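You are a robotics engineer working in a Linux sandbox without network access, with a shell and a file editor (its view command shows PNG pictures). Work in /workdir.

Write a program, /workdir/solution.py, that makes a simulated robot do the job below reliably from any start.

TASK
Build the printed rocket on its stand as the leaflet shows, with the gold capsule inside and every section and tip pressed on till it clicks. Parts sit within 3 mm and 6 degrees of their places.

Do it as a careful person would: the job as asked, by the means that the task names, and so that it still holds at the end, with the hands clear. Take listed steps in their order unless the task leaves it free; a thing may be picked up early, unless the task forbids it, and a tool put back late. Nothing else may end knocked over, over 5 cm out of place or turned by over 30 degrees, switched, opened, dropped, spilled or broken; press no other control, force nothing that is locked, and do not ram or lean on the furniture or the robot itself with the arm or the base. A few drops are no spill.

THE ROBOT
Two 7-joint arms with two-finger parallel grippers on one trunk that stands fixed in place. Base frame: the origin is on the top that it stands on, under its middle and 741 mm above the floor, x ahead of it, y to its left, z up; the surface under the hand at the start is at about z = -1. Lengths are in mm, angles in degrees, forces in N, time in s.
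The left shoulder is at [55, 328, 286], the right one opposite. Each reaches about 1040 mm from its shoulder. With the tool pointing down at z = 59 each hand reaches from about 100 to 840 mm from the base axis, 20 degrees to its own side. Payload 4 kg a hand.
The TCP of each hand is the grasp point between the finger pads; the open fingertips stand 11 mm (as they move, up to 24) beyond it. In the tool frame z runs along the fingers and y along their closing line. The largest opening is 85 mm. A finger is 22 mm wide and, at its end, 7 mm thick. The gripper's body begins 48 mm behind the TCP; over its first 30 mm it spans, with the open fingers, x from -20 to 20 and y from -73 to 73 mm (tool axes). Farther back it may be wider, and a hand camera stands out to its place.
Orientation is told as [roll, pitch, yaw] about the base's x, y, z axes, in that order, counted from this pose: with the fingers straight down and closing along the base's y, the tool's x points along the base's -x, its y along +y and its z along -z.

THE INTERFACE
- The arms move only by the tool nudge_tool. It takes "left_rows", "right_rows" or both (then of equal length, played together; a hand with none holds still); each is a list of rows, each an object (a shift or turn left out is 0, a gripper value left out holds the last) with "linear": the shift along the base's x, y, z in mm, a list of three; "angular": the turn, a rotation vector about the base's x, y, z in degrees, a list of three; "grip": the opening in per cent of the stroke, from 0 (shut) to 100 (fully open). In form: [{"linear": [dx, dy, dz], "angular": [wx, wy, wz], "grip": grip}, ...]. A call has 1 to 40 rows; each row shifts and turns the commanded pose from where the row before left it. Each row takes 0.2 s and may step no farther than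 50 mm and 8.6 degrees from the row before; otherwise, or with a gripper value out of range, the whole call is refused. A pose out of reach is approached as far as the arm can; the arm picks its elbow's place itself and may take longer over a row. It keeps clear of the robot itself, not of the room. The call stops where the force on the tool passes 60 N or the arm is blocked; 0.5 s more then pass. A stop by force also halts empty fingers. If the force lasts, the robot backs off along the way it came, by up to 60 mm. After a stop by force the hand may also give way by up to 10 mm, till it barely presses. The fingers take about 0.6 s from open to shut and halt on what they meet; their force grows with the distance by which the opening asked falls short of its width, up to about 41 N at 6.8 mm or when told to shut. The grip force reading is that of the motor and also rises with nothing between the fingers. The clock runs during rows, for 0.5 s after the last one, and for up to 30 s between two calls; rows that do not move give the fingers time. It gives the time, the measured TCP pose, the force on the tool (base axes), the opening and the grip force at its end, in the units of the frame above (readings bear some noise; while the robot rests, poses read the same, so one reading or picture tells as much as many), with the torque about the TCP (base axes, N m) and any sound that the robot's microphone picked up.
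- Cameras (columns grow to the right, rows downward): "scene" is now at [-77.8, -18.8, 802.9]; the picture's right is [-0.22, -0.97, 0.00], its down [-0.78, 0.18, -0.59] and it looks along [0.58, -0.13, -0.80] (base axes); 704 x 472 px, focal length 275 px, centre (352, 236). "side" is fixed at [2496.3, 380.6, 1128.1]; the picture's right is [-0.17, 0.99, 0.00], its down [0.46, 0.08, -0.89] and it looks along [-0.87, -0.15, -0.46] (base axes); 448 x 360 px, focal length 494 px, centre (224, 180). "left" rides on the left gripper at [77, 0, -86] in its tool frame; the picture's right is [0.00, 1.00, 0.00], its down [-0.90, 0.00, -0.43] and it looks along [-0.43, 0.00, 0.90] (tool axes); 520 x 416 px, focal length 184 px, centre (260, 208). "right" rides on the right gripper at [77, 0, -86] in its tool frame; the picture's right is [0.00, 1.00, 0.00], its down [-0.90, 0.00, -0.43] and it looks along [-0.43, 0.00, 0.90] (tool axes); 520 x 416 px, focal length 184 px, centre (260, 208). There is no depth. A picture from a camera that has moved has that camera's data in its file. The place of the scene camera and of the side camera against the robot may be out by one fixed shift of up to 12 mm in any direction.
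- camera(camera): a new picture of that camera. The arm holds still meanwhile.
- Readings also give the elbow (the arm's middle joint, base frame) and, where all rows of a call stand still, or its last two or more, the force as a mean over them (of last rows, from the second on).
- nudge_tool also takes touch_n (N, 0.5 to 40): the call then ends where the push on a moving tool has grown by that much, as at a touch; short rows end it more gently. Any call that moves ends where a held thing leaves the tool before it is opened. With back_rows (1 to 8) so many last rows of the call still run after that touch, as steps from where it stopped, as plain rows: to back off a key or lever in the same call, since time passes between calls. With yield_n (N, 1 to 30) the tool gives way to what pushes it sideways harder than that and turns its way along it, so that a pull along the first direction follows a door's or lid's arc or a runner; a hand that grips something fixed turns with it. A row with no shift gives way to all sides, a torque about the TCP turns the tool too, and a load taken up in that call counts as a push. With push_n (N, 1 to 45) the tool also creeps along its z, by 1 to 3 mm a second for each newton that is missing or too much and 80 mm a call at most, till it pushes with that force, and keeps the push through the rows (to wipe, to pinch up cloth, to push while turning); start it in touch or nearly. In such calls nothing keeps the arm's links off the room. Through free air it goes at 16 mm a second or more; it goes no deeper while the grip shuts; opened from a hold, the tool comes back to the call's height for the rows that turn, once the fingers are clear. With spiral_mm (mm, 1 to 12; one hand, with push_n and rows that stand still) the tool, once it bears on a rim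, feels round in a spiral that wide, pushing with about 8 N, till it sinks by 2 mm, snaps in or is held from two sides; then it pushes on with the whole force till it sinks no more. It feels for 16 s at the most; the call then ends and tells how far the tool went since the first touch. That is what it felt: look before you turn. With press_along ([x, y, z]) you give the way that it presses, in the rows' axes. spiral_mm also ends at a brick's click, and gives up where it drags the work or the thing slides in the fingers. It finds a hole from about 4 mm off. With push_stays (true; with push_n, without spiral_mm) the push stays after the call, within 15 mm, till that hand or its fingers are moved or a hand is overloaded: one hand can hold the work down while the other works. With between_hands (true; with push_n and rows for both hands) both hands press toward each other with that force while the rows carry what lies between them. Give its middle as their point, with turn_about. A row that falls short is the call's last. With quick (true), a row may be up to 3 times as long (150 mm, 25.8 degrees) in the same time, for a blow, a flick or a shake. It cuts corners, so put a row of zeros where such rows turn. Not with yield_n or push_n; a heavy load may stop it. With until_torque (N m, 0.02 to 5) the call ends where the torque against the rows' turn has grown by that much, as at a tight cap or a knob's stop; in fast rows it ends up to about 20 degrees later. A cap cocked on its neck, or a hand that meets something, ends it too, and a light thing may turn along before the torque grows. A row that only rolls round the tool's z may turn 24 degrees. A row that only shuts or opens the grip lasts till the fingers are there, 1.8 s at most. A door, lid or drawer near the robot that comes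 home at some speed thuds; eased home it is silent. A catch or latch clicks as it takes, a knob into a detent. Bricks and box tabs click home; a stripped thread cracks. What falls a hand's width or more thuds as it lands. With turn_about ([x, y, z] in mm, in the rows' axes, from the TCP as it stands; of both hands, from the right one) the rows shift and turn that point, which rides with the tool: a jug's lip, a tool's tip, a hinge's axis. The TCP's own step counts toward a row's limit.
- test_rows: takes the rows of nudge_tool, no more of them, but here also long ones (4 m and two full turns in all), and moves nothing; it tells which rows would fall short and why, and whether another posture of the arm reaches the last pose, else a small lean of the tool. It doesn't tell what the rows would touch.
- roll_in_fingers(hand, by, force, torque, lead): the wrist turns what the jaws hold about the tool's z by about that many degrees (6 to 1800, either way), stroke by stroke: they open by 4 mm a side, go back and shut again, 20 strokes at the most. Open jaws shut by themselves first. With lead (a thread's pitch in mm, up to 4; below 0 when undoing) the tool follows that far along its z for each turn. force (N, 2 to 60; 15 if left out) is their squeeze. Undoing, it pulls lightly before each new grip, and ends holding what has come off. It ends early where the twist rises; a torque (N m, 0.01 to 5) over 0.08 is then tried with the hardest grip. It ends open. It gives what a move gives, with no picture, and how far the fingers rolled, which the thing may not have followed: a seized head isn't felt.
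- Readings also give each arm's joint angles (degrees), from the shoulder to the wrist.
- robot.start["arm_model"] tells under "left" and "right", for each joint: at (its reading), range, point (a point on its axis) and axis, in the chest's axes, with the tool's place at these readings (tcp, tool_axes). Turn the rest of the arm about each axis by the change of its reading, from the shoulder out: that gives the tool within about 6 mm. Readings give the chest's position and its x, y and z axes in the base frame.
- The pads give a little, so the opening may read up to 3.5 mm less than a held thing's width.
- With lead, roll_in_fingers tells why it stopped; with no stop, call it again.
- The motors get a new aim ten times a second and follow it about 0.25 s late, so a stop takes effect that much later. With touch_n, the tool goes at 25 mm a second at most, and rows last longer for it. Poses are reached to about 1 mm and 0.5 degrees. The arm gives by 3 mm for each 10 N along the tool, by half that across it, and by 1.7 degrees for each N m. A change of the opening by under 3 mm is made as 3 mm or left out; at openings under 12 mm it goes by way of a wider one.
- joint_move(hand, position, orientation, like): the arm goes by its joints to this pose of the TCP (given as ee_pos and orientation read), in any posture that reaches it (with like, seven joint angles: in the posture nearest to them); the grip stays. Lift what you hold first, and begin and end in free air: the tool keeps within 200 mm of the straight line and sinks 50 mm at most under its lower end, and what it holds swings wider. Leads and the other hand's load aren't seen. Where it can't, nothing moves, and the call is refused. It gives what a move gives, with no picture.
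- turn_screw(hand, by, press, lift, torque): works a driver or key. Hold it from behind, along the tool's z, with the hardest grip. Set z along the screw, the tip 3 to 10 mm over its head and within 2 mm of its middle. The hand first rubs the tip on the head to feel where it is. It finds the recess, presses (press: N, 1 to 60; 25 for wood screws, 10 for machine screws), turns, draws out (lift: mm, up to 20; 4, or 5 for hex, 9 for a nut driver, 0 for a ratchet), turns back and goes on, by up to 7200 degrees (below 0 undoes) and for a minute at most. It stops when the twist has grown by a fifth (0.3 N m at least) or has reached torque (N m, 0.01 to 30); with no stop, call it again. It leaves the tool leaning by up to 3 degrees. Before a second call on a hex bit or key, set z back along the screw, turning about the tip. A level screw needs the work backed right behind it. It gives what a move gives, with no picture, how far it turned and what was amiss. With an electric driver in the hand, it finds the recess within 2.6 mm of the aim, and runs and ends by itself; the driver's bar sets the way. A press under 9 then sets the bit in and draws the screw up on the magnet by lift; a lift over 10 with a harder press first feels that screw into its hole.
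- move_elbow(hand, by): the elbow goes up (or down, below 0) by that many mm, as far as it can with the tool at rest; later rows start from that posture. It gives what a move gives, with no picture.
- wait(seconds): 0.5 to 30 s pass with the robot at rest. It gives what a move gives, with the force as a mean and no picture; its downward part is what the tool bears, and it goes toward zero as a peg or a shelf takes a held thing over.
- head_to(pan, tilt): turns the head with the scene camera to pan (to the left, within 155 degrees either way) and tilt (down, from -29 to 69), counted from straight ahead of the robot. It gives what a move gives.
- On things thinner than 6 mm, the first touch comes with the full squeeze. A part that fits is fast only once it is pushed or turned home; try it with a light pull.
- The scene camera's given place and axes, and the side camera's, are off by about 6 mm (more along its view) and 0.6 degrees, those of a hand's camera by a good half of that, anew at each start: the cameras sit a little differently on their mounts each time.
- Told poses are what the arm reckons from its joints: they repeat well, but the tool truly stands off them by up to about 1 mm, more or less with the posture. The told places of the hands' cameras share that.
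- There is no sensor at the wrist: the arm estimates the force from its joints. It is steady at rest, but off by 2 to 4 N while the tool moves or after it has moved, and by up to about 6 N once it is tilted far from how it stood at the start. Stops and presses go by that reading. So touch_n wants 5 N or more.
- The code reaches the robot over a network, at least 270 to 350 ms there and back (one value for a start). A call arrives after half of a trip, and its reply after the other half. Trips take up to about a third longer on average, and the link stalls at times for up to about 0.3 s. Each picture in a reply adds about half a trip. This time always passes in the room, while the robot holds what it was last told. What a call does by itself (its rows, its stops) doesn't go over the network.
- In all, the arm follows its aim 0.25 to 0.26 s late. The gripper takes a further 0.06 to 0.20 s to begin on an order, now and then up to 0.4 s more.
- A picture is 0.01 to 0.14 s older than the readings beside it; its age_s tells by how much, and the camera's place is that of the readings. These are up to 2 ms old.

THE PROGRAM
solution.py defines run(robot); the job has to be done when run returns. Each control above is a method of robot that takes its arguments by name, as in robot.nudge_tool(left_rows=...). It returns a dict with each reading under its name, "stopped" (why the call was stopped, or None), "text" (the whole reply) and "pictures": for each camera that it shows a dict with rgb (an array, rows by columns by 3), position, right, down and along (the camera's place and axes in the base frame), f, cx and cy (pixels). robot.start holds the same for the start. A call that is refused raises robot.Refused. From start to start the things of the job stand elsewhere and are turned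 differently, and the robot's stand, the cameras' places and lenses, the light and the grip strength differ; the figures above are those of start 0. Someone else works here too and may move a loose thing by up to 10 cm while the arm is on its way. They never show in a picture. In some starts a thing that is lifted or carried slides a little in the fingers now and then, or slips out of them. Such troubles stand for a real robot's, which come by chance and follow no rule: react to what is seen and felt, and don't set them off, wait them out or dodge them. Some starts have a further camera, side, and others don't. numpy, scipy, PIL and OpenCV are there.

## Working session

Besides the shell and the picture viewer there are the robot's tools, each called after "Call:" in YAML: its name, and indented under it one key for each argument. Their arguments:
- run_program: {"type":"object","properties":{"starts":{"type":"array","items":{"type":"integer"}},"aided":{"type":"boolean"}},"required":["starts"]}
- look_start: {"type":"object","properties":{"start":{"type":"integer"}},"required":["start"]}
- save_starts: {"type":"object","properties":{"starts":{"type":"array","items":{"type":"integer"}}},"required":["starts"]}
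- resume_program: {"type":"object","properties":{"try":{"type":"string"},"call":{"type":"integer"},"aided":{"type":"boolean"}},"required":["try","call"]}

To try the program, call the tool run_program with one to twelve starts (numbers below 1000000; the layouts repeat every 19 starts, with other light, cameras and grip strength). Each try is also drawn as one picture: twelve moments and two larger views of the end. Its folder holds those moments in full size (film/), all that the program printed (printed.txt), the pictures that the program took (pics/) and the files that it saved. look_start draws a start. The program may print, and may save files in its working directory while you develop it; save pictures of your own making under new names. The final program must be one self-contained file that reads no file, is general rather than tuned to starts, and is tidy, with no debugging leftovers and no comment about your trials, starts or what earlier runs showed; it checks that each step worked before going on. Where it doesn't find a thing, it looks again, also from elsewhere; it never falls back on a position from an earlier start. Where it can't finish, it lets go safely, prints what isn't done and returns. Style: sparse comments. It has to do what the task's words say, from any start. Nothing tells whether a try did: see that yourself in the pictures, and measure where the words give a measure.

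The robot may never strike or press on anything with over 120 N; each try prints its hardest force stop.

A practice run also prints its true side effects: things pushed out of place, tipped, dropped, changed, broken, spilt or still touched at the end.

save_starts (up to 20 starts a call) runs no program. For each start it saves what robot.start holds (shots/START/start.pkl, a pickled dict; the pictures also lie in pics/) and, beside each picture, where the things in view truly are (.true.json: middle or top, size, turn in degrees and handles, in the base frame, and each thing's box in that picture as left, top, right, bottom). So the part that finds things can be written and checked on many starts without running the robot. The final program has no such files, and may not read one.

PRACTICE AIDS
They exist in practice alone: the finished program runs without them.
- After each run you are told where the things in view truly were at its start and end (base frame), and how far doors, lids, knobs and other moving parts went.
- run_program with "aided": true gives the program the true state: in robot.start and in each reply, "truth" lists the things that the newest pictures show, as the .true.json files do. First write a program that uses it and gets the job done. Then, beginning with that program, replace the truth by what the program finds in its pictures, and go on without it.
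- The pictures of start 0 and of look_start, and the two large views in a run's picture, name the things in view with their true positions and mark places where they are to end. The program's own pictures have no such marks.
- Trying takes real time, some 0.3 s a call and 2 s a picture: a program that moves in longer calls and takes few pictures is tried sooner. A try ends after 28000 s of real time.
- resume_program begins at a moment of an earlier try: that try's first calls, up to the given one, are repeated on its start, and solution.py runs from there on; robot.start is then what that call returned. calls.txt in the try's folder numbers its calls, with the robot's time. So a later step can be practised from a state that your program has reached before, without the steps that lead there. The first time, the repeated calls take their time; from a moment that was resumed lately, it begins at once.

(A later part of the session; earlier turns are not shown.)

```bash
cd /workdir/dev; cat src/h_scene.py src/i_plan.py
```

```text
# ---------------------------------------------------------------- what stands where

def is_upright(body):
    return abs(body.axis[2]) > 0.9


class Scene(Sight):
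    """The loose parts, the rocket so far and the scenery, as found in the hand cameras' pictures."""

    def __init__(self, mounts, shoulders):
        super().__init__(mounts)
        self.floor, self.loose, self.held, self.built, self.leaflet, self.racks = -4.0, [], [], [], [], []
        blocks = [np.vstack([disc(0, 0, 72, z) for z in (-10, 130)]), np.vstack([disc(0, 0, 30, 130), disc(-70, 0, 40, 900)])]
        for x, y, z in shoulders:
            blocks += [box((x - 60, x + 60), (y - 60, y + 60), (-10, 12)), np.vstack([disc(x, y, 50, h) for h in (0, z - 90)])]
        self.trunk = Body(Shape(blocks=blocks), np.eye(4))

    def bodies(self):
        return [*self.loose, *self.built, *self.leaflet, *self.racks, self.trunk]

    def points(self, body, points):
        return apply(body.T, points * self.size_of(body))

    def middle(self, body):
        return self.points(body, body.shape.middle)

    def solids(self, bodies):
        return [self.points(body, skin) for body in bodies for skin in skins(body.shape)]

    def resting(self, kind, R, middle, lift=0.0):
        """The part with the axes R, lying on the table with its middle over the given point."""
        shape = SHAPES[kind]
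        p = middle - R @ shape.middle * self.scale
        p[2] = self.floor + (lift - (shape.corners @ R[2]).min() * (kind != "stand")) * self.scale
        return Body(kind, pose(p, R))

    def covered(self, view, bodies):
        hand = Body(gripper(view.opening), np.eye(4), view.hand)
        return cv2.dilate(self.mask(view, [hand, *view.held, *bodies]), np.ones((3, 3))) > 0

    def lookup(self, view, image, uv):
        at = np.clip(uv + 1.5, 0, view.size + 1).astype(int)
        return image[at[..., 1], at[..., 0]]

    def find_leaflet(self, views):
        paper = {v: np.pad(np.where(v.colours["white"], 1, -1 * v.colours["wood"]) * ~self.covered(v, []), 1) for v in views}
        places = lattice(range(100, 901, 25), range(-500, 501, 25), range(0, 360, 10))
        for gap in (20, 6):
            across, up = np.linspace(-190, 190, 7), (25, 70, 120)
            inner = [a * Y + b * SLOPE for a in across for b in (gap + 6, 70, 150, 270)]
            outer = [a * Y - (gap - 3) * X for a in across]
            for points, half in ((inner, 207 - gap), (outer, 213 + gap)):
                points += [a * Y + b * SLOPE for a in (half, -half) for b in up]
            signs = np.repeat([1 / len(inner), -1 / len(outer)], [len(inner), len(outer)])
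            points = np.array(inner + outer) @ np.swapaxes(rot(Z, places[:, 2]), 1, 2)
            points = np.float32(points + places[:, None] * (1, 1, 0) + self.floor * Z)
            score = sum(self.lookup(v, paper[v], self.project(v, points)) @ signs for v in views)
            x, y, yaw = places[score.argmax()]
            places = (x, y, yaw) + lattice(range(-30, 31, 3), range(-30, 31, 3), np.arange(-9, 9.1, 1.5))
        self.leaflet = [Body(LEAFLET, pose((x, y, self.floor), rot(Z, yaw)))] if score.max() > 0.25 * len(views) else []

    def wall_side(self):
        """The way to the wall that the leaflet backs on, and where that side of the table begins."""
        if not self.leaflet:
            return np.zeros(3), -np.inf
        way = np.round(unit(self.leaflet[0].T[:3, 0] ** 3))
        return way, min(self.leaflet[0].p @ way - 60, 430 if way[0] else 150)

    def evidence(self, view, kind, known):
        """Plus one where the part's colour shows unexplained, minus one where the part cannot be."""
        colour = COLOURS[kind]
        kin = next((k for k in ({"red", "orange", "gold", "yellow"}, {"white", "dark", None}) if colour in k), {colour})
        alike = [b for b in known if b in self.leaflet or COLOURS.get(b.kind) in kin]
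        shows = view.colours[colour]
        return np.pad(np.int8(shows & ~self.covered(view, alike)) - (~shows & ~self.covered(view, known)), 1)

    def cover(self, view, body, evidence, shifts=np.zeros((1, 3))):
        """The areas (mm²) of the body's outline that speak for it and against it, at each of the shifts."""
        middle = self.middle(body)
        q = apply(inv(self.camera(view)), middle)
        if q[2] < 0.3 * norm(q) + 20:
            return np.zeros((2, len(shifts)))
        half, centre = int(1.3 * view.f * body.shape.radius * norm(q) / q[2] ** 2) + 2, view.pixels(q)
        origin = np.floor(centre) - half
        pixels = np.argwhere(self.mask(view, [body], 1, origin, np.full(2, 2 * half)))[:, ::-1] + origin
        stride = len(pixels) // 110 + 1
        votes = self.lookup(view, evidence, pixels[::stride] + (self.project(view, middle + shifts) - centre)[:, None])
        return np.array([(votes > 0).sum(1), (votes < 0).sum(1)]) * stride * q[2] ** 3 / norm(q) / view.f ** 2

    def rays(self, view, kind, evidence):
        """Lines of sight to the blobs that have about the part's size."""
        shape, C = SHAPES[kind], self.camera(view)
        blobs = np.uint8(evidence[1:-1, 1:-1] > 0)
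        if COLOURS[kind] in ("white", "dark"):
            blobs = cv2.morphologyEx(blobs, cv2.MORPH_OPEN, np.ones((4, 4)))
        _, _, stats, centres = cv2.connectedComponentsWithStats(blobs)
        for count, centre in zip(stats[1:, 4], centres[1:]):
            way = unit([*(centre - view.centre) / view.f, 1])
            ray = C[:3, :3] @ way
            reach = (self.floor + shape.middle[2] - C[2, 3]) / min(ray[2], -0.01)
            share = count * (reach / view.f) ** 2 * way[2] ** 3 / shape.radius ** 2
            spot = C[:3, 3] + reach * ray
            if ray[2] < -0.4 and 0.08 < share < 8 and -100 < spot[0] < 1150 and abs(spot[1]) < 700:
                yield reach / min(share, 0.7) ** 0.3, spot, ray

    def settle(self, body, evidence, known, reaches=(3, 2, 1.5)):
        """A copy of a resting body with its place and heading fitted to the views, and its quality from 0 to 1."""
        body, views = body.moved(body.T), self.best_views(self.middle(body), evidence)
        turn = 12 if body.kind in ("stand", "tail", "fin") or not is_upright(body) else 0
        self.fit([(v, body) for v in views[:3]], {body: [4, 4, 0.2, 0, 0, turn]}, known + self.rack(body), reaches)
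        good, bad = sum((self.cover(v, body, evidence[v])[:, 0] for v in views), np.zeros(2))
        body.gain, body.quality = good - 0.5 * bad, body.score * min(1, 1.3 * good / (good + bad + 40), body.seen / 25)
        return body

    def best_views(self, spot, evidence):
        seeing = [v for v in evidence if self.lookup(v, evidence[v], self.project(v, spot + disc(0, 0, 6))).any()]
        return sorted(seeing, key=lambda v: norm(self.camera(v)[:3, 3] - spot))[:4]

    def guesses(self, kind, spot, ray, evidence):
        """Ways for the part to rest on that line of sight whose outlines cover its colour well."""
        views, bodies = self.best_views(spot, evidence), []
        steps = np.linspace(-1, 1, 19 if kind == "fin" else 11) * min(22, 0.6 * SHAPES[kind].radius)
        shifts = lattice(steps, steps, [0])
        for i, (R, lift) in enumerate([(np.eye(3), RACK_HEIGHT)] * (kind == "fin") + [(R, 0) for R in RESTS[kind]]):
            found, kept = {}, []
            for yaw in range(0, 360, 15) if kind == "fin" or abs(R[2, 2]) < 0.9 else [0]:
                body = self.resting(kind, rot(Z, yaw) @ R, spot, lift)
                body.T = shifted(body.T, (self.middle(body)[2] - spot[2]) * ray / ray[2] * (1, 1, 0))
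                good, bad = sum((self.cover(v, body, evidence[v], shifts) for v in views), np.zeros((2, 1)))
                best = np.argmax(good - 0.8 * bad)
                body.T, body.gain, body.usual = shifted(body.T, shifts[best]), good[best] - 0.5 * bad[best], i == 0
                found[yaw] = body
            for yaw in sorted(found, key=lambda y: -found[y].gain):
                if len(kept) < (5 if i == 0 else 2) and all(abs(wrap(yaw - y)) > 20 for y in kept):
                    kept.append(yaw)
            bodies += [found[yaw] for yaw in kept]
        most = max(b.gain for b in bodies)
        return [b for b in bodies if b.gain > max(0, 0.6 * most)]

    def explain(self, kind, spot, ray, evidence, known):
        """The likeliest of the guesses after fitting their edges."""
        bodies = []
        for guess in self.guesses(kind, spot, ray, evidence):
            for spin in range(0, {"tail": 90, "stand": 180}.get(kind, 1), 15):
                if spin == 0 or bodies[-1].score > 0.3:
                    bodies.append(self.settle(guess.moved(guess.T @ turned(Z, spin)), evidence, known))
                    bodies[-1].quality -= 0.05 * (not guess.usual)
        most = max([b.gain for b in bodies] + [50])
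        return max(bodies, key=lambda b: b.quality + 0.3 * b.gain / most, default=None)

    def rack(self, body):
        """The piece of the rack that a raised fin stands in."""
        if body.kind != "fin" or not is_upright(body) or body.p[2] < self.floor + 2:
            return []
        return [Body(RACK, body.T)]

    def sightings(self, kind, evidence):
        spots = []
        for _, spot, ray in sorted((r for v in evidence for r in self.rays(v, kind, evidence[v])), key=lambda r: r[0]):
            if all(norm(spot - s) > 12 for s in spots):
                spots.append(spot)
                yield spot, ray

    def find(self, kind, views, least=0.42):
        """A part of this kind other than the known ones, or None."""
        known, best = self.bodies(), None
        evidence = {v: self.evidence(v, kind, known) for v in views}
        for spot, ray in self.sightings(kind, evidence):
            body = self.explain(kind, spot, ray, evidence, known)
            if body and body.quality > least:
                best, least = body, body.quality
            if least > 0.58:
                break
        return best

    def missing(self):
        return [k for k in COLOURS for _ in range(COUNTS[k] - sum(b.kind == k for b in self.loose + self.held + self.built))]

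    def find_missing(self, views, least=0.42):
        for kind in self.missing():
            body = self.find(kind, views, least)
            if body:
                self.loose.append(body)
                self.racks += self.rack(body)

    def refresh(self, view):
        """Forgets the loose parts that are no longer where they were, and takes in those that the view shows."""
        for body in list(self.loose):
            known = [b for b in self.bodies() if b is not body]
            evidence = self.evidence(view, body.kind, known)
            good, bad = self.cover(view, body, evidence)[:, 0]
            if bad > max(2.5 * good, 0.3 * body.shape.radius ** 2) and self.settle(body, {view: evidence}, known).score < 0.45:
                self.loose.remove(body)
        self.find_missing([view], 0.55)

    def confirm(self, body, view, thorough):
        """Fits a loose part anew from close by; tells whether it lies about as was thought."""
        self.loose.remove(body)
        known, middle = self.bodies(), self.middle(body)
        evidence = {view: self.evidence(view, body.kind, known)}
        same = found = self.settle(body, evidence, known, (7, 4, 2, 1.5, 1.5))
        if same.quality < (0.7 if thorough else 0.5):
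            found = self.find(body.kind, [view], max(0.42, same.quality + 0.06)) or same
        if found.quality < 0.35:
            return False
        turn = norm(to_rotvec(found.T[:3, :3] @ body.T[:3, :3].T))
        body.T, body.quality = found.T, found.quality
        self.loose.append(body)
        self.racks += self.rack(body)
        return found is same and norm(self.middle(body) - middle) < 6 and turn < 12

    def find_stand(self, views):
        """Finds the stand, and from it the table's height, the parts' scale and the camera's mount."""
        evidence = {v: self.evidence(v, "stand", self.bodies()) for v in views}
        guesses = [b for spot, ray in self.sightings("stand", evidence) for b in self.guesses("stand", spot, ray, evidence)]
        stand = max(guesses, key=lambda b: b.gain, default=None)
        for _ in range(2):
            if stand:
                self.fit([(v, stand) for v in views], {stand: [6, 6, 4, 0, 0, 5]}, self.bodies(), (6, 4, 3, 2, 1.5),
                         camera=MOUNT_SPREAD, scale=0.06)
                self.floor = stand.p[2]
                stand = self.find("stand", views, 0.35)
        self.built = [stand] if stand else []


# ---------------------------------------------------------------- planning grasps

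Hold = collections.namedtuple("Hold", "axes width contact cost")
Transfer = collections.namedtuple("Transfer", "cost hand grasp width opening source target over_source over_target")


def holds(kind, scale, seating):
    """Ways to hold a part: the tool's axes in the part's frame, the width and the points that the pads may bear on."""
    shape, top = SHAPES[kind], FLANKS[kind][0]
    if kind == "fin":
        face = lattice(range(12, 46, 4), [0], range(1, 43, 2))
        face = face[face[:, 2] < 60 - 0.9 * face[:, 0]]
        sides = [(rot(Z, a), 4, face, 0) for a in (0, 180)]
        sides += [(rot(Z, a), 46.5, lattice([23.25], [0], range(1, 20)), 20) for a in (90, 270) if not seating]
    else:
        line = lattice([0], [0], np.arange(0.5, top))
        sides = [(rot(Z, a), 2 * shape.high[0], line, 0) for a in ((22.5, 45, 67.5) if kind == "tail" else (0,))]
        if not seating and kind != "tip":
            sides += [(rot(X, a), shape.high[2], ring(3, shape.middle[2])[0], 25) for a in (90, -90)]
    for R, width, contact, cost in sides:
        for lean in [0] if abs(R[2, 2]) < 0.5 and kind != "tail" else np.arange(-180, 180, 5 if kind == "tip" else 7.5):
            yield Hold(R @ tool_axes(0, lean), width * scale, contact * scale, cost)


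def place_pads(kind, hold, scale, opening, planes, seating):
    """The grasp that covers most of the contact while the pads keep above the planes (normal, height), and its cost."""
    R, end = hold.axes, fingertip(hold.width)
    contact = hold.contact @ R
    origins = lattice(np.arange(-10, np.ptp(contact[:, 0]) + 10.1) + contact[:, 0].min(), [contact[:, 1].mean()],
                      np.arange(0, np.ptp(contact[:, 2]) + 10, 0.5) + contact[:, 2].min() - end)
    pads = np.vstack([gripper(round(w)).pieces[i] for w in (hold.width, opening) for i in (1, 3)])
    if kind == "fin" and hold.width < 10:
        planes = [*planes, (X, 11.5 * scale), (Z, 15 * scale)]
    elif kind == "capsule" and seating:
        planes = [*planes, (Z, 10 * scale)]
    for normal, height in planes:
        origins = origins[origins @ R.T @ normal + (pads @ R.T @ normal).min() >= height]
    origins = origins[(SHAPES[kind].corners @ R[:, 2]).min() * scale - origins[:, 2] > -42]

    def depth(points):
        q = points - origins[:, None]
        return np.minimum(11 - abs(q[..., 0]), np.minimum(end - q[..., 2], q[..., 2] - end + 30))

    if seating and kind != "fin":
        free = lattice((-3, 0, 3), [0], FLANKS[kind][1] * scale - np.arange(0, 20, 2))
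        origins = origins[depth(free @ rot(Z, heading(R[:, 1]) - 90).T @ R).max(1, initial=-1) <= 0]
    if not len(origins):
        return None, np.inf
    inside = np.clip(depth(contact), 0, 7) / 7
    cover = inside.sum(1) * (0.5 if kind == "fin" and hold.width < 10 else 1)
    centre = inside @ contact / np.maximum(inside.sum(1), 1e-6)[:, None] - origins
    cost = 60 / np.clip(cover, 0.01, 17) + 0.05 * abs(centre[:, 0]) + 0.02 * (end - centre[:, 2])
    best = cost.argmin()
    return (pose(R @ origins[best], R), cost[best]) if cover[best] > 1.5 else (None, np.inf)


def slant(R, most=62):
    """What it costs to work with the tool's axes R: leaning, and above all closing off the level."""
    lean, roll = np.degrees(np.arccos(np.clip(-R[2, 2], -1, 1))), np.degrees(np.arcsin(min(1, abs(R[2, 1]))))
    return 0.012 * lean ** 2 + 0.2 * lean + roll if lean < most and roll < 31 else np.inf


def copies(kind, T):
    """The poses in which the part looks the same."""
    return [T @ turned(Z, spin) for spin in range(0, 360, {"fin": 360, "tail": 90}.get(kind, 15))]


class Planner:
    """Chooses the hand, the grasp and the postures that take a part from where it is to where it goes."""

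    def __init__(self, rig, space, scale, handicaps):
        self.rig, self.space, self.scale, self.handicaps, self.rated = rig, space, scale, handicaps, {}

    def load(self, kind, grasp):
        return apply(inv(grasp), SHAPES[kind].corners[::3 if kind != "fin" else 1] * self.scale)

    def rate(self, hand, T, opening, load=np.zeros((0, 3))):
        """The cost of coming straight down to the tool pose T, and the posture to start that from."""
        key = hand, round(opening), len(load), *np.round(T[:3] * (30, 30, 30, 1)).ravel()
        if key not in self.rated:
            self.rated[key] = np.inf, None
            space = self.space
            fingers, rest = (apply(T, points) for points in hand_points(round(opening)))
            if space.above(fingers, 0) > 0.3 and space.above(rest, 1) > 3 and space.within(rest) > 0:
                everything = np.vstack([fingers, rest, apply(T, load)])
                lift = max(5 - space.headroom(everything), 30 - space.above(everything, 2), 0)
                cost, q = self.rig.posture(hand, T, space, lift)
                tight = 8 * (space.above(fingers, 1) < 0) + 3 * (space.above(fingers, 2) < 0)
                self.rated[key] = cost + tight + np.clip(12 - space.above(rest, 2), 0, 12), q
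        return self.rated[key]

    def best(self, hand, options, opening, load=np.zeros((0, 3)), limit=np.inf):
        """The cheapest of the options (cost, tool pose): its whole cost, its pose and the posture over it."""
        found = limit, None, None
        for extra, T in sorted(options, key=lambda option: option[0]):
            if extra < found[0]:
                cost, q = self.rate(hand, T, opening, load)
                found = min(found, (extra + cost, T, q), key=lambda f: f[0])
        return found

    def transfer(self, body, targets, seating, enough=0.0):
        kind, ways = body.kind, []
        sources, targets = copies(kind, body.T), [copy for T in targets for copy in copies(kind, T)]
        for hold in holds(kind, self.scale, seating):
            places = [(slant(R), T) for T in targets for R in [T[:3, :3] @ hold.axes] if R[2, 2] < -0.47 and abs(R[2, 1]) < 0.1]
            picks = collections.defaultdict(list)
            for T in sources if places else ():
                if slant(T[:3, :3] @ hold.axes) < np.inf:
                    picks[tuple(np.round(T[2, :3], 1))].append((slant(T[:3, :3] @ hold.axes), T))
            ways += [(hold.cost + group[0][0] + places[0][0], hold, group, places) for group in picks.values()]
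        best = None
        for least, hold, picks, places in sorted(ways, key=lambda way: way[0]):
            if best and best.cost < max(least + 8, enough):
                break
            opening = min(85, max(20, hold.width + 12 + 20 * abs(picks[0][1][2, :3] @ hold.axes[:, 1])))
            planes = [(T[2, :3], (SHAPES[kind].corners @ T[2, :3]).min() * self.scale + (0.8 if kind == "fin" else 1.8))
                      for _, T in (picks[0], places[0])[:2 - seating]]
            grasp, cost = place_pads(kind, hold, self.scale, opening, planes, seating)
            for hand in self.handicaps if grasp is not None else ():
                spent, load = cost + hold.cost + self.handicaps[hand], self.load(kind, grasp)
                limit = (best.cost if best else np.inf) - spent
                first, G, over_source = self.best(hand, [(c, T @ grasp) for c, T in picks], opening, load, limit - places[0][0])
                if G is not None:
                    then, W, over_target = self.best(hand, [(c, T @ grasp) for c, T in places], hold.width + 10, load, limit - first)
                    if W is not None:
                        best = Transfer(spent + first + then, hand, grasp, hold.width, opening, G, W, over_source, over_target)
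        return best
```

```bash
cd /workdir/dev; cat src/j_job.py; cat rec.py mk.sh
```

```text
# ---------------------------------------------------------------- the job

ORDER = ["tail", *["fin"] * 4, "collar", "booster", "booster", "tip", "tip", "tank", "band", "cabin", "capsule", "nose"]
Joint = collections.namedtuple("Joint", "base seats depth clicks")
JOINTS = {
    "tail": Joint("stand", [pose((0, 0, 22))], 14, False),
    "fin": Joint("tail", [turned(Z, a) @ pose((13.5, 0, 6)) for a in (0, 90, 180, 270)], 44, False),
    "collar": Joint("tail", [pose((0, 0, 50))], 8, True),
    "booster": Joint("stand", [pose((k, k, 22)) for k in (PIN, -PIN)], 16, False),
    "tip": Joint("booster", [pose((0, 0, 62))], 6.5, True),
    "tank": Joint("collar", [pose((0, 0, 13))], 8, True),
    "band": Joint("tank", [pose((0, 0, 36))], 8, True),
    "cabin": Joint("band", [pose((0, 0, 13))], 8, True),
    "capsule": Joint("cabin", [pose((0, 0, 26))], 8, False),
    "nose": Joint("cabin", [pose((0, 0, 26))], 8, True),
}
SURVEY = [(480, -230), (200, -200), (220, 80), (520, 80), (800, 120), (820, -170)]


class Job:
    def __init__(self, robot):
        self.rig = Rig(robot)
        shoulders = [arm.shoulder for arm in self.rig.arms.values()]
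        self.scene = Scene({**self.rig.mounts, "scene": np.eye(4)}, shoulders)
        starts = [p for h in HANDS for p in spine(self.rig.arms[h], self.rig.joints(h))]
        self.outline = np.vstack([*(disc(*p[:2], 60) for p in starts), disc(-100, 0, 60),
                                  *(disc(x, p[1], 90) for p in shoulders for x in (p[0], 280))])
        self.hand, self.calibrated, self.lost_at = "right", set(), None

    def space(self, without=None):
        scene = self.scene
        solids = scene.solids([b for b in scene.bodies() if b is not without])
        if not scene.built:
            solids.append(np.array(box((-300, 1300), (-800, 800), (LEAFLET.high[2] + 10,))))
        return Space(scene.floor, solids, self.outline, scene.wall_side())

    def planner(self, without=None):
        handicaps = {h: 8 * (h != self.hand) + 8 * (h == "left") + 8 * (h not in self.calibrated) for h in HANDS}
        return Planner(self.rig, self.space(without), self.scene.scale, handicaps)

    def look(self):
        view = self.rig.look(self.hand)
        view.held = list(self.scene.held)
        return view

    def travel(self, q, space):
        loads = [self.scene.points(b, b.shape.corners[::3]) for b in self.scene.held]
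        self.rig.travel(self.hand, q, space, loads)

    def use(self, hand):
        if hand != self.hand:
            self.travel(self.rig.parked[self.hand], self.space())
            self.hand = hand
        if hand not in self.calibrated:
            self.calibrate([])

    # ------------------------------------------------------------ looking round

    def look_at(self, spot, distance, planner, wish=lambda R: 0):
        options, mount = [], self.scene.mounts[self.hand][:3, 3]
        for yaw, lean in lattice(range(0, 360, 30), (0, 20, 40, -20)):
            R = tool_axes(yaw, lean)
            T = pose(spot - R @ (mount + distance * unit((-0.15, 0, 1))), R)
            rise = max(0, 22 - planner.space.headroom(apply(T, np.vstack(hand_points(85)))))
            options.append((wish(R) + 0.3 * abs(lean) + 0.1 * rise, shifted(T, rise * Z)))
        q = planner.best(self.hand, options, 85)[2]
        if q is None:
            return []
        self.travel(q, planner.space)
        return [self.look()]

    def survey(self):
        rig, scene, pictures = self.rig, self.scene, self.rig.last["pictures"]
        overview = [View("scene", pictures["scene"], rig.camera_pose(pictures["scene"]), 0), rig.view("left", pictures["left"])]
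        views = [rig.view("right", pictures["right"])]
        scene.find_leaflet(overview + views)
        self.widen_outline([(570, 150), (570, -290)], 130)
        planner = self.planner()
        for hand in HANDS:
            rise = 4 - planner.space.headroom(apply(rig.tool(hand), hand_points(85)[0]))
            if rise > 0:
                rig.shift(hand, rise * Z)
            rig.duck(hand)
        for hand in HANDS[::-1]:
            side = rig.arms[hand].shoulder[1]
            options = [(0.1 * x - 0.1 * abs(y), pose((x, y, 325), tool_axes(yaw)))
                       for x, y, yaw in lattice((240, 280), (side, 0.9 * side), range(0, 360, 45))]
            rig.parked[hand] = planner.best(hand, options, 85)[2]
            if rig.parked[hand] is None:
                rig.parked[hand] = rig.joints(hand)
        rig.travel("left", rig.parked["left"], planner.space)
        for distance in (430, 470):
            for x, y in SURVEY:
                views += self.look_at(np.array([x, y, 0]), distance, planner)
            scene.find_leaflet(views)
            scene.find_stand(views)
            if scene.built:
                break
        else:
            raise Failed("the stand was not found")
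        scene.find_leaflet(views)
        scene.find_missing(views)
        self.widen_outline([b.p for b in scene.loose + scene.built], 160)
        self.calibrate(views)
        if scene.missing():
            self.search(scene.missing()[0])

    def widen_outline(self, places, radius):
        """Takes in the room around those places, short of the wall, and more of it on the side away from the wall."""
        points, way = np.vstack([disc(p[0], p[1], radius) for p in places]), self.scene.wall_side()[0]
        for leaflet in self.scene.leaflet:
            points -= np.maximum(0, (points - leaflet.p) @ way - 190)[:, None] * way
        shoulders = [disc(*arm.shoulder[:2], 90) for arm in self.rig.arms.values()]
        self.outline = np.vstack([self.outline, points, np.vstack([points, *shoulders]) - 250 * way * Y])
        self.outline = self.outline[ConvexHull(self.outline[:, :2]).vertices]

    def calibrate(self, views):
        """Finds the true mount of the hand's camera from close views of the stand."""
        scene, planner, first = self.scene, self.planner(), not self.calibrated
        stand = scene.built[0] if first else scene.built[0].moved(scene.built[0].T)
        others, near = [b for b in scene.bodies() if b.kind != "stand"], []
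        self.rig.grip(self.hand, 85)
        for leaning in (0, 1, 1):
            def wish(R):
                novelty = min([norm(to_rotvec(R @ v.tool[:3, :3].T)) for v in near] + [150])
                tilt = min([angle_between(R[:, 2], v.tool[:3, 2]) for v in near] + [45])
                return 0.3 * (150 - novelty) + leaning * 1.2 * (45 - tilt)
            near += self.look_at(stand.p + 20 * Z, 200, planner, wish)
        for reaches in ((12, 8, 6, 4, 3), (3, 2, 1.5, 1.5)):
            scene.fit([(v, stand) for v in views + near], {stand: [2, 2, 2, 0, 0, 2]}, others, reaches,
                      camera=MOUNT_SPREAD, scale=0.02 * first, drift=0.3)
        if stand.score < 0.35:
            raise Failed(f"the {self.hand} camera could not be calibrated")
        if first:
            for body in scene.loose + scene.racks:
                body.T = shifted(body.T, (stand.p[2] - scene.floor) * Z)
            scene.floor = stand.p[2]
        self.calibrated.add(self.hand)

    def search(self, kind):
        """Looks for a lost part, first where it was last known and then all over the table."""
        scene, views = self.scene, []
        first = [] if self.lost_at is None else [self.lost_at[:2]] * 2
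        for hand, distance in ((self.hand, 330), (HANDS[self.hand == "right"], 330), (self.hand, 240)):
            self.use(hand)
            self.rig.grip(hand, 85)
            planner, here = self.planner(), self.rig.tool(hand)[:2, 3]
            for x, y in first + sorted(lattice((150, 400, 650, 880), (-300, -50, 200)), key=lambda p: norm(p - here)):
                last = self.rig.tool(hand)[:3, :3]
                again = len(views) == 1 and len(first)
                views += self.look_at(np.array([x, y, 0]), distance, planner,
                                      lambda R: 0.3 * again * max(0, 120 - norm(to_rotvec(R @ last.T))))
                scene.find_missing(views[-4:], 0.5 if len(views) < 3 else 0.4)
                if kind not in scene.missing():
                    return self.widen_outline([b.p for b in scene.loose], 130)
        if not any(b.kind == kind for b in scene.loose):
            raise Failed(f"the {kind} was not found")

    # ------------------------------------------------------------ picking and setting down

    def rise(self, space, least=0.0):
        """Straight up till the hand and its load are clear for travel."""
        rig, hand = self.rig, self.hand
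        loads = [self.scene.points(b, b.shape.corners) for b in self.scene.held]
        height = 4 - space.headroom(apply(rig.tool(hand), np.vstack([*hand_points(round(rig.opening(hand))), *loads])))
        height = max(height, least)
        if height > 1:
            steps = np.diff(np.unique(np.minimum([0, 3, 8, 16, 28, *range(45, 500, 25)], height)))
            rig.nudge(hand, [{"linear": [0, 0, float(d)]} for d in steps])

    def pick(self, body, plan, space):
        """Takes up a loose part; gives False where it no longer lies as the plan had it."""
        rig, scene, hand = self.rig, self.scene, plan.hand
        self.use(hand)
        rig.grip(hand, plan.opening)
        self.travel(plan.over_source, space)
        self.lost_at, on_body = body.p, inv(body.T) @ plan.source
        view = self.look()
        before = {b: b.T for b in scene.loose if b is not body}
        there = scene.confirm(body, view, True)
        scene.refresh(view)
        if not there or any(b not in before and b is not body for b in scene.loose):
            return False
        lowest = apply(plan.source, hand_points(round(plan.opening))[0])[:, 2].min()
        gap = scene.points(body, body.shape.corners)[:, 2].max() + 8 - lowest
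        rig.line(hand, shifted(body.T @ on_body, gap * Z), 20)
        if not scene.confirm(body, self.look(), False):
            self.rise(space)
            return False
        grasp = body.T @ on_body
        if norm(grasp[:2, 3] - rig.tool(hand)[:2, 3]) > 1.5:
            rig.line(hand, shifted(grasp, gap * Z))
        if rig.line(hand, grasp, 5, touch_n=10) and rig.tool(hand)[2, 3] > grasp[2, 3] + 2.5:
            raise Failed(f"the fingers met something beside the {body.kind}")
        rig.grip(hand, 0)
        if abs(rig.opening(hand) + 0.7 - plan.width) > 3:
            raise Failed(f"the fingers did not close on the {body.kind} as planned")
        scene.loose.remove(body)
        scene.held = [Body(body.kind, shifted(inv(plan.grasp), (inv(rig.tool(hand)) @ grasp)[:3, 3] * (1, 0, 1)), hand)]
        rig.holding = hand, rig.opening(hand)
        self.rise(space)
        return True

    def check_held(self, view):
        """Fits the held part; tells whether it has slid in the fingers."""
        scene, held = self.scene, self.scene.held[0]
        spin = 3 * abs(held.axis) * (held.kind == "tail")
        firm = held.moved(held.T)
        scene.fit([(view, firm)], {firm: [0.7, 0.3, 0.5, 0.3 + spin[0], 1, 0.3 + spin[2]]}, reaches=(4, 2, 1.5, 1.5))
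        best = firm
        for dx, dz, turn in [(0, 0, 0), *(lattice((-5, 0, 5), (0, 6, 12), (-12, 0, 12)) if firm.score < 0.5 else [])]:
            pivot = pose((0, 0, fingertip(view.opening) - 8))
            slid = held.moved(shifted(pivot @ turned(Y, turn) @ inv(pivot) @ held.T, (dx, 0, dz)))
            scene.fit([(view, slid)], {slid: [5, 0.3, 5, 0.5 + spin[0], 10, 0.5 + spin[2]]}, reaches=(12, 8, 4, 2, 1.5))
            if slid.score > max(best.score, firm.score + 0.05):
                best = slid
        change = norm(best.p - held.p) + 0.5 * norm(to_rotvec(best.T[:3, :3] @ held.T[:3, :3].T))
        held.T, held.score = best.T, best.score
        return change > 3

    def carry(self, targets, planner):
        """Takes the held part over one of the targets; gives the part's pose there."""
        held = self.scene.held[0]
        for _ in range(4):
            grasp = inv(held.T)
            options = [(slant((T @ grasp)[:3, :3], 75), T @ grasp) for target in targets for T in copies(held.kind, target)]
            _, tool, q = planner.best(self.hand, options, self.rig.opening(self.hand) + 8, planner.load(held.kind, grasp))
            if q is None:
                raise Failed(f"the {held.kind} cannot be put there as it is held")
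            self.travel(q, planner.space)
            view = self.look()
            if not self.check_held(view):
                return tool @ inv(grasp), view
        raise Failed(f"the {held.kind} does not stay put in the fingers")

    def release(self, space):
        rig, scene = self.rig, self.scene
        rig.unload(self.hand)
        rig.holding, scene.held = None, []
        rig.grip(self.hand, max(14, rig.opening(self.hand) + 8))
        self.rise(space)

    def free_spots(self, planner, count):
        """Open places on the table among the parts, within easy reach."""
        space, shoulder = planner.space, self.rig.arms["right"].shoulder
        spots = lattice(range(100, 700, 15), range(-450, 300, 15), [0])
        spots = spots[(spots[:, :2] @ self.table[:, :2].T + self.table[:, 2]).max(1) < -10]
        free = cv2.distanceTransform(np.uint8(space.maps[0] < space.floor + 1), cv2.DIST_L2, 3)
        room = free[tuple(np.int32(spots[:, :2] - space.CORNER).T)]
        cost, chosen = 0.1 * abs(norm(spots[:, :2] - shoulder[:2]) - 450) - np.minimum(room, 100), []
        for i in np.argsort(cost):
            if room[i] > 42 and len(chosen) < count and all(norm(spots[i] - c) > 80 for c in chosen):
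                chosen.append(spots[i])
        return chosen

    def lying_at(self, kind, R, spot):
        yaws = range(0, 360, 30) if kind == "fin" or abs(R[2, 2]) < 0.9 else range(0, 90 if kind == "tail" else 1, 15)
        return [self.scene.resting(kind, rot(Z, yaw) @ R, spot) for yaw in yaws]

    def set_down(self, targets, planner):
        rig, scene, held = self.rig, self.scene, self.scene.held[0]
        T, view = self.carry(targets, planner)
        scene.refresh(view)
        if self.space().above(scene.points(Body(held.kind, T), held.shape.corners), 1) < -2:
            raise Failed("the place to set it down is taken")
        rig.line(self.hand, shifted(T, 12 * Z) @ inv(held.T), 20)
        rig.lower(self.hand, 18)
        scene.loose.append(Body(held.kind, T))
        self.lost_at = T[:3, 3]
        self.release(self.space())

    def stage(self, body, seats, planner):
        """Moves a part that cannot be seated from where it lies to a place or a side from which it can."""
        kind, fallback = body.kind, None
        for spot, R in itertools.product(self.free_spots(planner, 3), sorted(RESTS[kind], key=lambda R: -R[2, 2])):
            poses = self.lying_at(kind, R, spot)
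            plan = planner.transfer(body, [b.T for b in poses], False, 200) if R[2, 2] > -0.9 else None
            if plan:
                fallback = fallback or (plan, [b.T for b in poses])
                targets = [b.T for b in poses if planner.transfer(b, seats, True, 200)]
                plan = planner.transfer(body, targets, False)
                if plan:
                    break
        else:
            if not fallback:
                raise Failed(f"the {kind} is out of reach")
            plan, targets = fallback
        if self.pick(body, plan, planner.space):
            self.set_down(targets, planner)

    # ------------------------------------------------------------ assembling

    def seat_pose(self, base, seat):
        return base.T @ pose(seat[:3, 3] * self.scene.scale, seat[:3, :3])

    def open_seats(self, kind):
        built, joint = self.scene.built, JOINTS[kind]
        return [(base, seat) for base in built if base.kind == joint.base for seat in joint.seats
                if all(norm(b.p - self.seat_pose(base, seat)[:3, 3]) > 8 for b in built if b.kind == kind)]

    def sight_rocket(self, view, base):
        """Ties the view to the rocket as built so far."""
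        scene = self.scene
        scene.fit([(view, b) for b in scene.built], {base: [0.3, 0.3, 0, 0, 0, 0.5]}, scene.bodies() + scene.held,
                  drift=(1, 1, 0.4))
        score = np.average([b.score for b in scene.built], weights=[b.seen for b in scene.built])
        if score < 0.3:
            raise Failed("the rocket is not where it was")
        return score

    def insert(self, seats, planner):
        """Lines the held part up over its seat and lowers it in; gives its base and its seat."""
        rig, scene, hand, held = self.rig, self.scene, self.hand, self.scene.held[0]
        T, view = self.carry([self.seat_pose(*s) for s in seats], planner)
        base, seat = min(seats, key=lambda s: norm(self.seat_pose(*s)[:3, 3] - T[:3, 3]))
        on_base, depth = inv(base.T) @ T, JOINTS[held.kind].depth * scene.scale
        self.sight_rocket(view, base)

        def aim(height):
            return shifted(base.T @ on_base @ inv(held.T), height * Z - view.drift)

        over = max([depth] + [scene.points(b, b.shape.high)[2] - T[2, 3] for b in scene.built if b.kind == "capsule"]) + 4
        rig.line(hand, aim(over + 3), 15)
        for attempt in range(3):
            for _ in range(3):
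                view = self.look()
                self.check_held(view)
                self.sight_rocket(view, base)
                miss = norm(aim(over)[:2, 3] - rig.tool(hand)[:2, 3])
                rig.line(hand, aim(over), 5, settle=1)
                if miss < 1.5:
                    break
            rig.snapped = False
            rig.lower(hand, over - depth + min(depth + 3, 9))
            if rig.tool(hand)[2, 3] > aim(depth - 3)[2, 3] and attempt:
                rig.push(hand, 10, spiral_mm=3)
            if rig.tool(hand)[2, 3] < aim(depth - 3)[2, 3]:
                break
            rig.unload(hand)
            rig.line(hand, aim(over), 5)
        else:
            raise Failed(f"the {held.kind} does not go in")
        for touch in (8, 14):
            if rig.tool(hand)[2, 3] > aim(2)[2, 3] and held.kind != "capsule":
                rig.lower(hand, rig.tool(hand)[2, 3] - aim(-4)[2, 3], 2.5, touch)
        if held.kind != "capsule":
            rig.push(hand, 20 if JOINTS[held.kind].clicks else 12)
        return base, on_base

    def press(self, body):
        """Presses a seated part home from above."""
        rig, scene, planner = self.rig, self.scene, self.planner(body)
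        opening = {"nose": 16, "tip": 8}.get(body.kind, 0)
        radii, heights = body.shape.lathes[0][1][::-1].T * scene.scale
        top = body.p + (np.interp(opening / 2, radii, heights) if opening else heights[0]) * Z
        axes = [tool_axes(yaw, lean) for yaw, lean in lattice(range(0, 360, 15), (0, 8, -8, 16, -16, 24, -24))]
        options = [(3 * slant(R), pose(top - R[:, 2] * fingertip(opening), R)) for R in axes]
        plans = {h: planner.best(h, options, opening) for h in HANDS}
        hand = min(HANDS, key=lambda h: plans[h][0] + planner.handicaps[h])
        _, tool, q = plans[hand]
        if q is None:
            raise Failed(f"the {body.kind} cannot be reached from above")
        self.use(hand)
        space = self.space()
        rig.grip(hand, opening)
        self.travel(rig.posture(hand, tool, space, 35)[1], space)
        view = self.look()
        self.sight_rocket(view, body)
        rig.line(hand, shifted(tool, 6 * Z - view.drift), 10)
        rig.lower(hand, 14)
        for force in (20, 30, 38, 45):
            if not rig.snapped:
                rig.push(hand, force)
        rig.unload(hand)
        self.rise(space, 20)

    def verify(self, body, base):
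        """Looks whether a part that was let go sits on its seat; if not, it counts as lost."""
        scene, view = self.scene, self.look()
        self.sight_rocket(view, base)
        fitted = body.moved(body.T)
        scene.fit([(view, fitted)], {fitted: [1, 1, 1, 0, 0, 2]}, [b for b in scene.bodies() if b is not body])
        if fitted.score < 0.35 or norm(fitted.p - body.p) > 3.5:
            scene.built.remove(body)
            self.lost_at = body.p
            raise Failed(f"the {body.kind} is not on its seat")
        body.T = shifted(fitted.T, (body.p[2] - fitted.p[2]) * Z)

    def add(self, kind):
        """One attempt at the next part of that kind; tells whether it is on."""
        scene = self.scene
        if not any(b.kind == kind for b in scene.loose):
            self.search(kind)
        seats = self.open_seats(kind)
        targets = [self.seat_pose(*s) for s in seats]
        for body in [b for b in scene.loose if b.kind == kind]:
            planner = self.planner(body)
            plan = planner.transfer(body, targets, True)
            if plan:
                break
        else:
            self.stage(body, targets, planner)
            return False
        if not self.pick(body, plan, planner.space):
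            return False
        base, on_base = self.insert(seats, planner)
        body = Body(kind, base.T @ on_base)
        scene.built.append(body)
        self.release(self.space())
        self.verify(body, base)
        if JOINTS[kind].clicks and not self.rig.snapped:
            self.press(body)
        return True

    def recover(self):
        """Sets down whatever the hand still holds, and raises the hand."""
        rig, scene = self.rig, self.scene
        if scene.held and not rig.holding:
            scene.held, self.lost_at = [], rig.tool(self.hand)[:3, 3]
            rig.robot.wait(seconds=2)
        rig.unload(self.hand)
        if not scene.held:
            return self.release(self.space())
        planner, kind = self.planner(), scene.held[0].kind
        self.rise(planner.space)
        self.set_down([b.T for spot in self.free_spots(planner, 2) for R in RESTS[kind] for b in self.lying_at(kind, R, spot)],
                      planner)

    def build(self):
        self.survey()
        self.table = ConvexHull([b.p[:2] for b in self.scene.loose + self.scene.built] + [(60, 330), (60, -330)]).equations
        for kind in ORDER:
            for _ in range(8):
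                try:
                    if self.add(kind):
                        break
                except Failed as failure:
                    print(f"{kind}: {failure}")
                    self.recover()
            else:
                raise Failed(f"the {kind} could not be put on")


def run(robot):
    job = Job(robot)
    job.build()

# ---- dev recorder
import pickle, os, time
np.set_printoptions(precision=1,suppress=True,linewidth=170)
def _pack(r):
    r=dict(r)
    if 'pictures' in r: r['pictures']={k:{**p,'rgb':cv2.imencode('.png',p['rgb'])[1]} for k,p in r['pictures'].items() if k in HANDS}
    return r
def _unpack(r):
    r=dict(r)
    if 'pictures' in r: r['pictures']={k:{**p,'rgb':cv2.imdecode(p['rgb'],1)} for k,p in r['pictures'].items()}
    return r
def read_log(path):
    out=[]
    with open(path,'rb') as f:
        while True:
            try: out.append(pickle.load(f))
            except EOFError: return out
class EndOfLog(BaseException): pass
class Rec:
    class Refused(Exception): pass
    def __init__(s,robot,log=None,upto=None,save='log.pkl'):
        s.robot=robot;s.old=read_log(log) if log else [];s.f=open(save,'wb') if save else None;s.n=0
        if upto is not None:
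            k=[i for i,e in enumerate(s.old) if e[3]==upto][0];s.old=s.old[:k+1]
        e=s.old.pop(0) if s.old else ('start',{},_pack(robot.start),0)
        s.start=_unpack(e[2]);s.put(e)
    def put(s,e):
        if s.f: pickle.dump(e,s.f);s.f.flush()
    def __getattr__(s,name):
        def call(**k):
            if s.old:
                e=s.old.pop(0)
                if e[0]!=name: raise EndOfLog(f'diverged at {e[3]}: {name} vs {e[0]}')
            elif s.robot is None: raise EndOfLog('end')
            else:
                try: e=(name,k,_pack(getattr(s.robot,name)(**k)),s.n+1)
                except s.robot.Refused as x: e=(name,k,str(x),s.n+1)
            s.n=e[3];s.put(e)
            if isinstance(e[2],str): print(f'  [{s.n}] refused {name}: {e[2]}');raise s.Refused(e[2])
            return _unpack(e[2])
        return call
#!/bin/bash
cd /workdir/dev; cat src/*.py rec.py "$@" > ../solution.py; python3 -c "exec(open('../solution.py').read())"
```

```bash
cd /workdir/dev; cat env.py t3.py fake.py dbg.py two.sh pr.sh truth.py mont.py; ls ../runs; ls ../runs/010_start0
```

```text
import glob
for _f in sorted(glob.glob('/workdir/dev/src/*.py'))+['/workdir/dev/rec.py']: exec(compile(open(_f).read(),_f,'exec'))
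from mont import grid,crop
from truth import load,things
NAME={'rocket stand':'stand','tail section':'tail','booster tip':'tip','tank section':'tank','cabin section':'cabin','nose cone':'nose'}
def true_bodies(n,flip=180):
    T=things(n%19);st=[t for t in T if t['name']=='rocket stand'][0];s=st['size'][0]/124;z0=st['foot_top_z'][0];B=[]
    for t in T:
        k=NAME.get(t['name'],t['name']);R=rot(Z,t['yaw']+(flip if t['tilt']>45 else 0))@rot(Y,t['tilt'])
        B.append(Body(k,pose(np.array(t['centre'])-R@SHAPES[k].middle*s,R)))
    return B,s,z0
def show(b): return f'{b.kind} {b.p} yaw {heading(b.T[:3,0]):.1f} tilt {angle_between(b.axis,Z):.1f} score {b.score:.2f}'
class Stub:
    def __init__(s,start): s.start=start
def log_views(path):
    L=read_log(path);rig=Rig(Stub(_unpack(L[0][2])));V=[rig.view(h,rig.last['pictures'][h]) for h in HANDS]
    for e in L[1:]:
        if isinstance(e[2],str): continue
        if e[0]=='camera': V.append(rig.view(e[1]['camera'],_unpack(e[2])['pictures'][e[1]['camera']]));V[-1].n=e[3]
        else: rig.last=e[2]
    return rig,V
PAL={'wood':(190,170,140),'white':(255,255,255),'dark':(60,60,90),'red':(255,0,0),'gold':(150,110,0),'orange':(255,120,0),'yellow':(255,255,0),'green':(0,200,0),'blue':(0,0,255)}
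def classes(v):
    im=np.zeros_like(v.rgb)
    for k,c in PAL.items(): im[v.colours[k]]=c
    return im
def patch(S,v,centre,bodies=(),r=24,z=5,others=None,img=None):
    uv=S.project(v,centre)
    if (uv<0).any() or (uv>v.size).any(): return None
    im=crop(v.rgb if img is None else img,uv[0],uv[1],r,z).copy();o=np.array([int(uv[0])-r,int(uv[1])-r])
    for b in bodies:
        e=S.visible_edges(v,b,[*(S.bodies() if others is None else others),*v.held,Body(gripper(v.opening),np.eye(4),v.hand)])
        for p in v.pixels(apply(S.to_camera(v,b),e[0])): cv2.circle(im,np.int32((p-o+.5)*z),1 if z>4 else 0,(0,255,255),-1)
    return im
def compare(S,found,B,s):
    out=[]
    for b in found:
        t=min((t for t in B if t.kind==b.kind),key=lambda t:norm(apply(t.T,t.shape.middle*s)-S.middle(b)));d=norm(apply(t.T,t.shape.middle*s)-S.middle(b))
        a=abs(angle_between(b.axis,Z)-angle_between(t.axis,Z));per={'stand':180,'tail':90,'fin':360}.get(b.kind)
        if per: a=max(a,abs(wrap(heading(b.T[:3,0])-heading(t.T[:3,0]),per)))
        b.bad=d>4 or a>8;t.hit=getattr(t,'hit',0) or d<15
        out.append('%s %.2f'%(b.kind[:3],b.quality)+(' !!%.0fmm/%.0f'%(d,a) if b.bad else ''))
    return ' '.join(out)+' MISSING '*any(not getattr(t,'hit',0) for t in B)+' '.join(t.kind for t in B if not getattr(t,'hit',0))
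exec(open('env.py').read());exec(open('fake.py').read());exec(open('dbg.py').read())
import sys
LEAF={0:(478,178,92),1:(543,154,87),2:(622,152,91),3:(430,141,90),4:(530,275,88),5:(405,111,95),6:(576,166,100),7:(465,206,94),8:(523,198,103),9:(527,215,106),10:(426,113,87),11:(587,116,84),12:(507,144,95),13:(662,125,91),14:(540,88,90),15:(538,22,-5),16:(531,-125,7),17:(580,197,94),18:(491,119,90)}
def dry(n,seed=0,verbose=False):
    B,s,z0=true_bodies(n);R=Fake(n);R.state['stopped']=None;J=Job(R);S=J.scene;rng=np.random.default_rng(n+100*seed);t0=time.time()
    def fl(v): S.leaflet=[Body(LEAFLET,pose((*LEAF[n][:2],z0),rot(Z,LEAF[n][2])))]
    def fs(v): S.scale,S.floor=s,z0;S.built=[b for b in B if b.kind=='stand'];S.built[0].T[2,3]=z0
    def fm(v,l=0):
        for b in B:
            if b.kind!='stand' and b.kind in S.missing():
                Rr=rot(Z,rng.uniform(0,360))@RESTS[b.kind][0] if b.kind in('tip','nose') else b.T[:3,:3]
                b=S.resting(b.kind,Rr,S.middle(b),RACK_HEIGHT*(b.kind=='fin'));S.loose.append(b);S.racks+=S.rack(b)
    S.find_leaflet,S.find_stand,S.find_missing=fl,fs,fm;S.refresh=lambda v:0;S.confirm=lambda *a:True
    def fit(pairs,*a,**k):
        for v,b in pairs: b.score=.8;b.seen=100
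    S.fit=fit;out=[];pk=J.pick
    def pick(body,plan,space):
        out.append('%s%s%.0f/%.0f(%.0f)'%(body.kind[:3],'L' if plan.hand=='left' else ':',angle_between(plan.source[:3,2],-Z),angle_between(plan.target[:3,2],-Z),plan.cost));R.width=plan.width;return pk(body,plan,space)
    J.pick=pick;pr=J.press
    def press(b): R.width=0;pr(b);out.append('p%s%.0f'%(J.hand[0],angle_between(J.rig.tool(J.hand)[:3,2],-Z)))
    J.press=lambda b:press(b) if b.kind in('tip','nose') else 0
    try: J.build()
    except Failed as e: out.append('FAILED '+str(e))
    print(n,' '.join(o for o in out if verbose or o[0]=='F' or 'L' in o or (o[-1]==')' and float(o[o.index('(')+1:-1])>{'tip':185,'nos':130}.get(o[:3],70))),len([o for o in out if o[-1]==')']),'clock %.0f cpu %.0f'%(R.state['clock'],time.time()-t0),flush=True);return J,R
if __name__=='__main__':
    for n in map(int,sys.argv[2:]): dry(n,int(sys.argv[1]))
# kinematic stand-in for the robot, for planning checks
from truth import load,things
class Fake:
    class Refused(Exception): pass
    def __init__(s,n):
        s.start=load(n);s.state={k:v for k,v in s.start.items() if k not in('pictures','arm_model')};s.trace=[]
        s.arms={h:Arm(s.start['arm_model'][h],np.array(s.start['chest position'])) for h in HANDS}
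    def set(s,h,q):
        T=s.arms[h].tool(q);s.state={**s.state,h+'_joint angles':q.tolist(),h+'_ee_pos':T[:3,3].tolist(),h+'_orientation':Rotation.from_matrix(T[:3,:3]@TOOL_DOWN.T).as_euler('xyz',degrees=True).tolist(),'text':''};return s.state
    def joint_move(s,hand,position,orientation,like):
        q0=np.array(s.state[hand+'_joint angles']);s.trace.append((hand,q0,np.array(like)));s.state['clock']+=1.2+abs(q0-like).max()/20;return s.set(hand,np.array(like))
    def nudge_tool(s,left_rows=None,right_rows=None,**k):
        h='left' if left_rows else 'right';q=np.array(s.state[h+'_joint angles']);T=s.arms[h].tool(q)
        for r in left_rows or right_rows:
            T=pose(T[:3,3]+r.get('linear',0),from_rotvec(r.get('angular',(0,0,0)))@T[:3,:3]);p=s.arms[h].solve(q,T);q=q if p is None else p
            if 'grip' in r: s.state[h+'_opening']=max(r['grip']*.85,getattr(s,'width',0))
            s.state['clock']+=.2
        s.state['clock']+=.8
        return s.set(h,q)
    def camera(s,camera): return {'pictures':s.start['pictures']}
def why(rig,hand,q,space,load):
    arm,other=rig.arms[hand],HANDS[hand=='right'];line=spine(arm,q);skin=(line[:,:17,None]+52*rig.SPOKES).reshape(len(q),-1,3)
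    own=np.concatenate([line[:,:5],np.broadcast_to(np.linspace(arm.shoulder*(1,1,0),arm.shoulder,5),(len(q),5,3))],1)
    P,_,R=arm.chain(q);h=P[:,7:]+load@np.swapaxes(R,1,2)
    return {k:int(v.min()) for k,v in dict(armabove=space.above(skin,2)-8,armin=space.within(skin),other=norm(line[:,:,None]-spine(rig.arms[other],rig.joints(other))).min((1,2))-160,own=norm(line[:,15:,None]-own[:,None]).min((1,2))-135,head=space.headroom(h),handin=space.within(h),margin=arm.margin(q)).items() if v.min()<0}
_route=Rig.route
def route(s,hand,goal,space,load):
    try: return _route(s,hand,goal,space,load)
    except Failed:
        s.nfail=getattr(s,'nfail',0)+1
        if s.nfail<2: print('route failed',s.joints(hand),goal,why(s,hand,np.linspace(s.joints(hand),goal,12),space,load),'ends',why(s,hand,np.array([s.joints(hand),goal]),space,load))
        raise
Rig.route=route
#!/bin/bash
export OMP_NUM_THREADS=1; cd /workdir/dev
timeout 560 python3 t3.py $1 0 2 4 6 8 10 12 14 16 18 > o1.txt 2>&1 &
timeout 560 python3 t3.py $1 1 3 5 7 9 11 13 15 17 > o2.txt 2>&1; wait; cat o1.txt o2.txt | uniq
#!/bin/bash
sed "s/| wrist_torque: [^|]*//; s/the force on the tool changed.*//; s/| mean force: [^|]*//; s/, 'press_along': \[0, 0, -1\]//; s/clock: //; s/orientation/o/; s/contact_force/F/;s/gripper_force/gf/" /workdir/runs/$1*/printed.txt | cut -c1-${2:-420} | grep -v '^ *File\|^ *[~^]'
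import json,pickle
def load(s): return pickle.load(open(f'/workdir/shots/{s}/start.pkl','rb'))
def things(s):
    T={}
    for c in ['scene','left','right','side']:
        try: t=json.load(open(f'/workdir/shots/{s}/pics/000_{c}.true.json'))
        except: continue
        for x in t['things']: T[(x['name'],tuple(x['centre']))]=x
    return [x for k,x in sorted(T.items())]
import pickle,numpy as np,cv2
from PIL import Image
def L(p): return pickle.load(open(p,'rb'))[0]
def grid(ims,n,out='/workdir/dev/a.png'):
    h=max(i.shape[0] for i in ims); w=max(i.shape[1] for i in ims)
    ims=[np.pad(i,((0,h-i.shape[0]),(0,w-i.shape[1]),(0,0))) for i in ims]
    while len(ims)%n: ims.append(ims[0]*0)
    Image.fromarray(np.vstack([np.hstack(ims[i:i+n]) for i in range(0,len(ims),n)])).save(out)
def crop(im,u,v,r,s=2,ry=None):
    ry=ry or r
    u=int(u);v=int(v); P=max(r,ry)+400
    p=np.pad(im,((P,P),(P,P),(0,0)))
    return cv2.resize(p[v+P-ry:v+P+ry,u+P-r:u+P+r],None,fx=s,fy=s,interpolation=cv2.INTER_CUBIC)
def proj(c,P):
    d=np.asarray(P,float)-c['position']; z=d@c['along']
    return np.stack([c['cx']+c['f']*(d@c['right'])/z,c['cy']+c['f']*(d@c['down'])/z],-1)
002_start15
003_start15
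004_start15
005_start15
006_start15
007_start15
008_start15
010_start0
010_start1
010_start2
010_start3
010_start4
010_start5
010_start6
010_start7
010_start8
010_start9
calls.txt
film.png
log.pkl
printed.txt
solution.py
```

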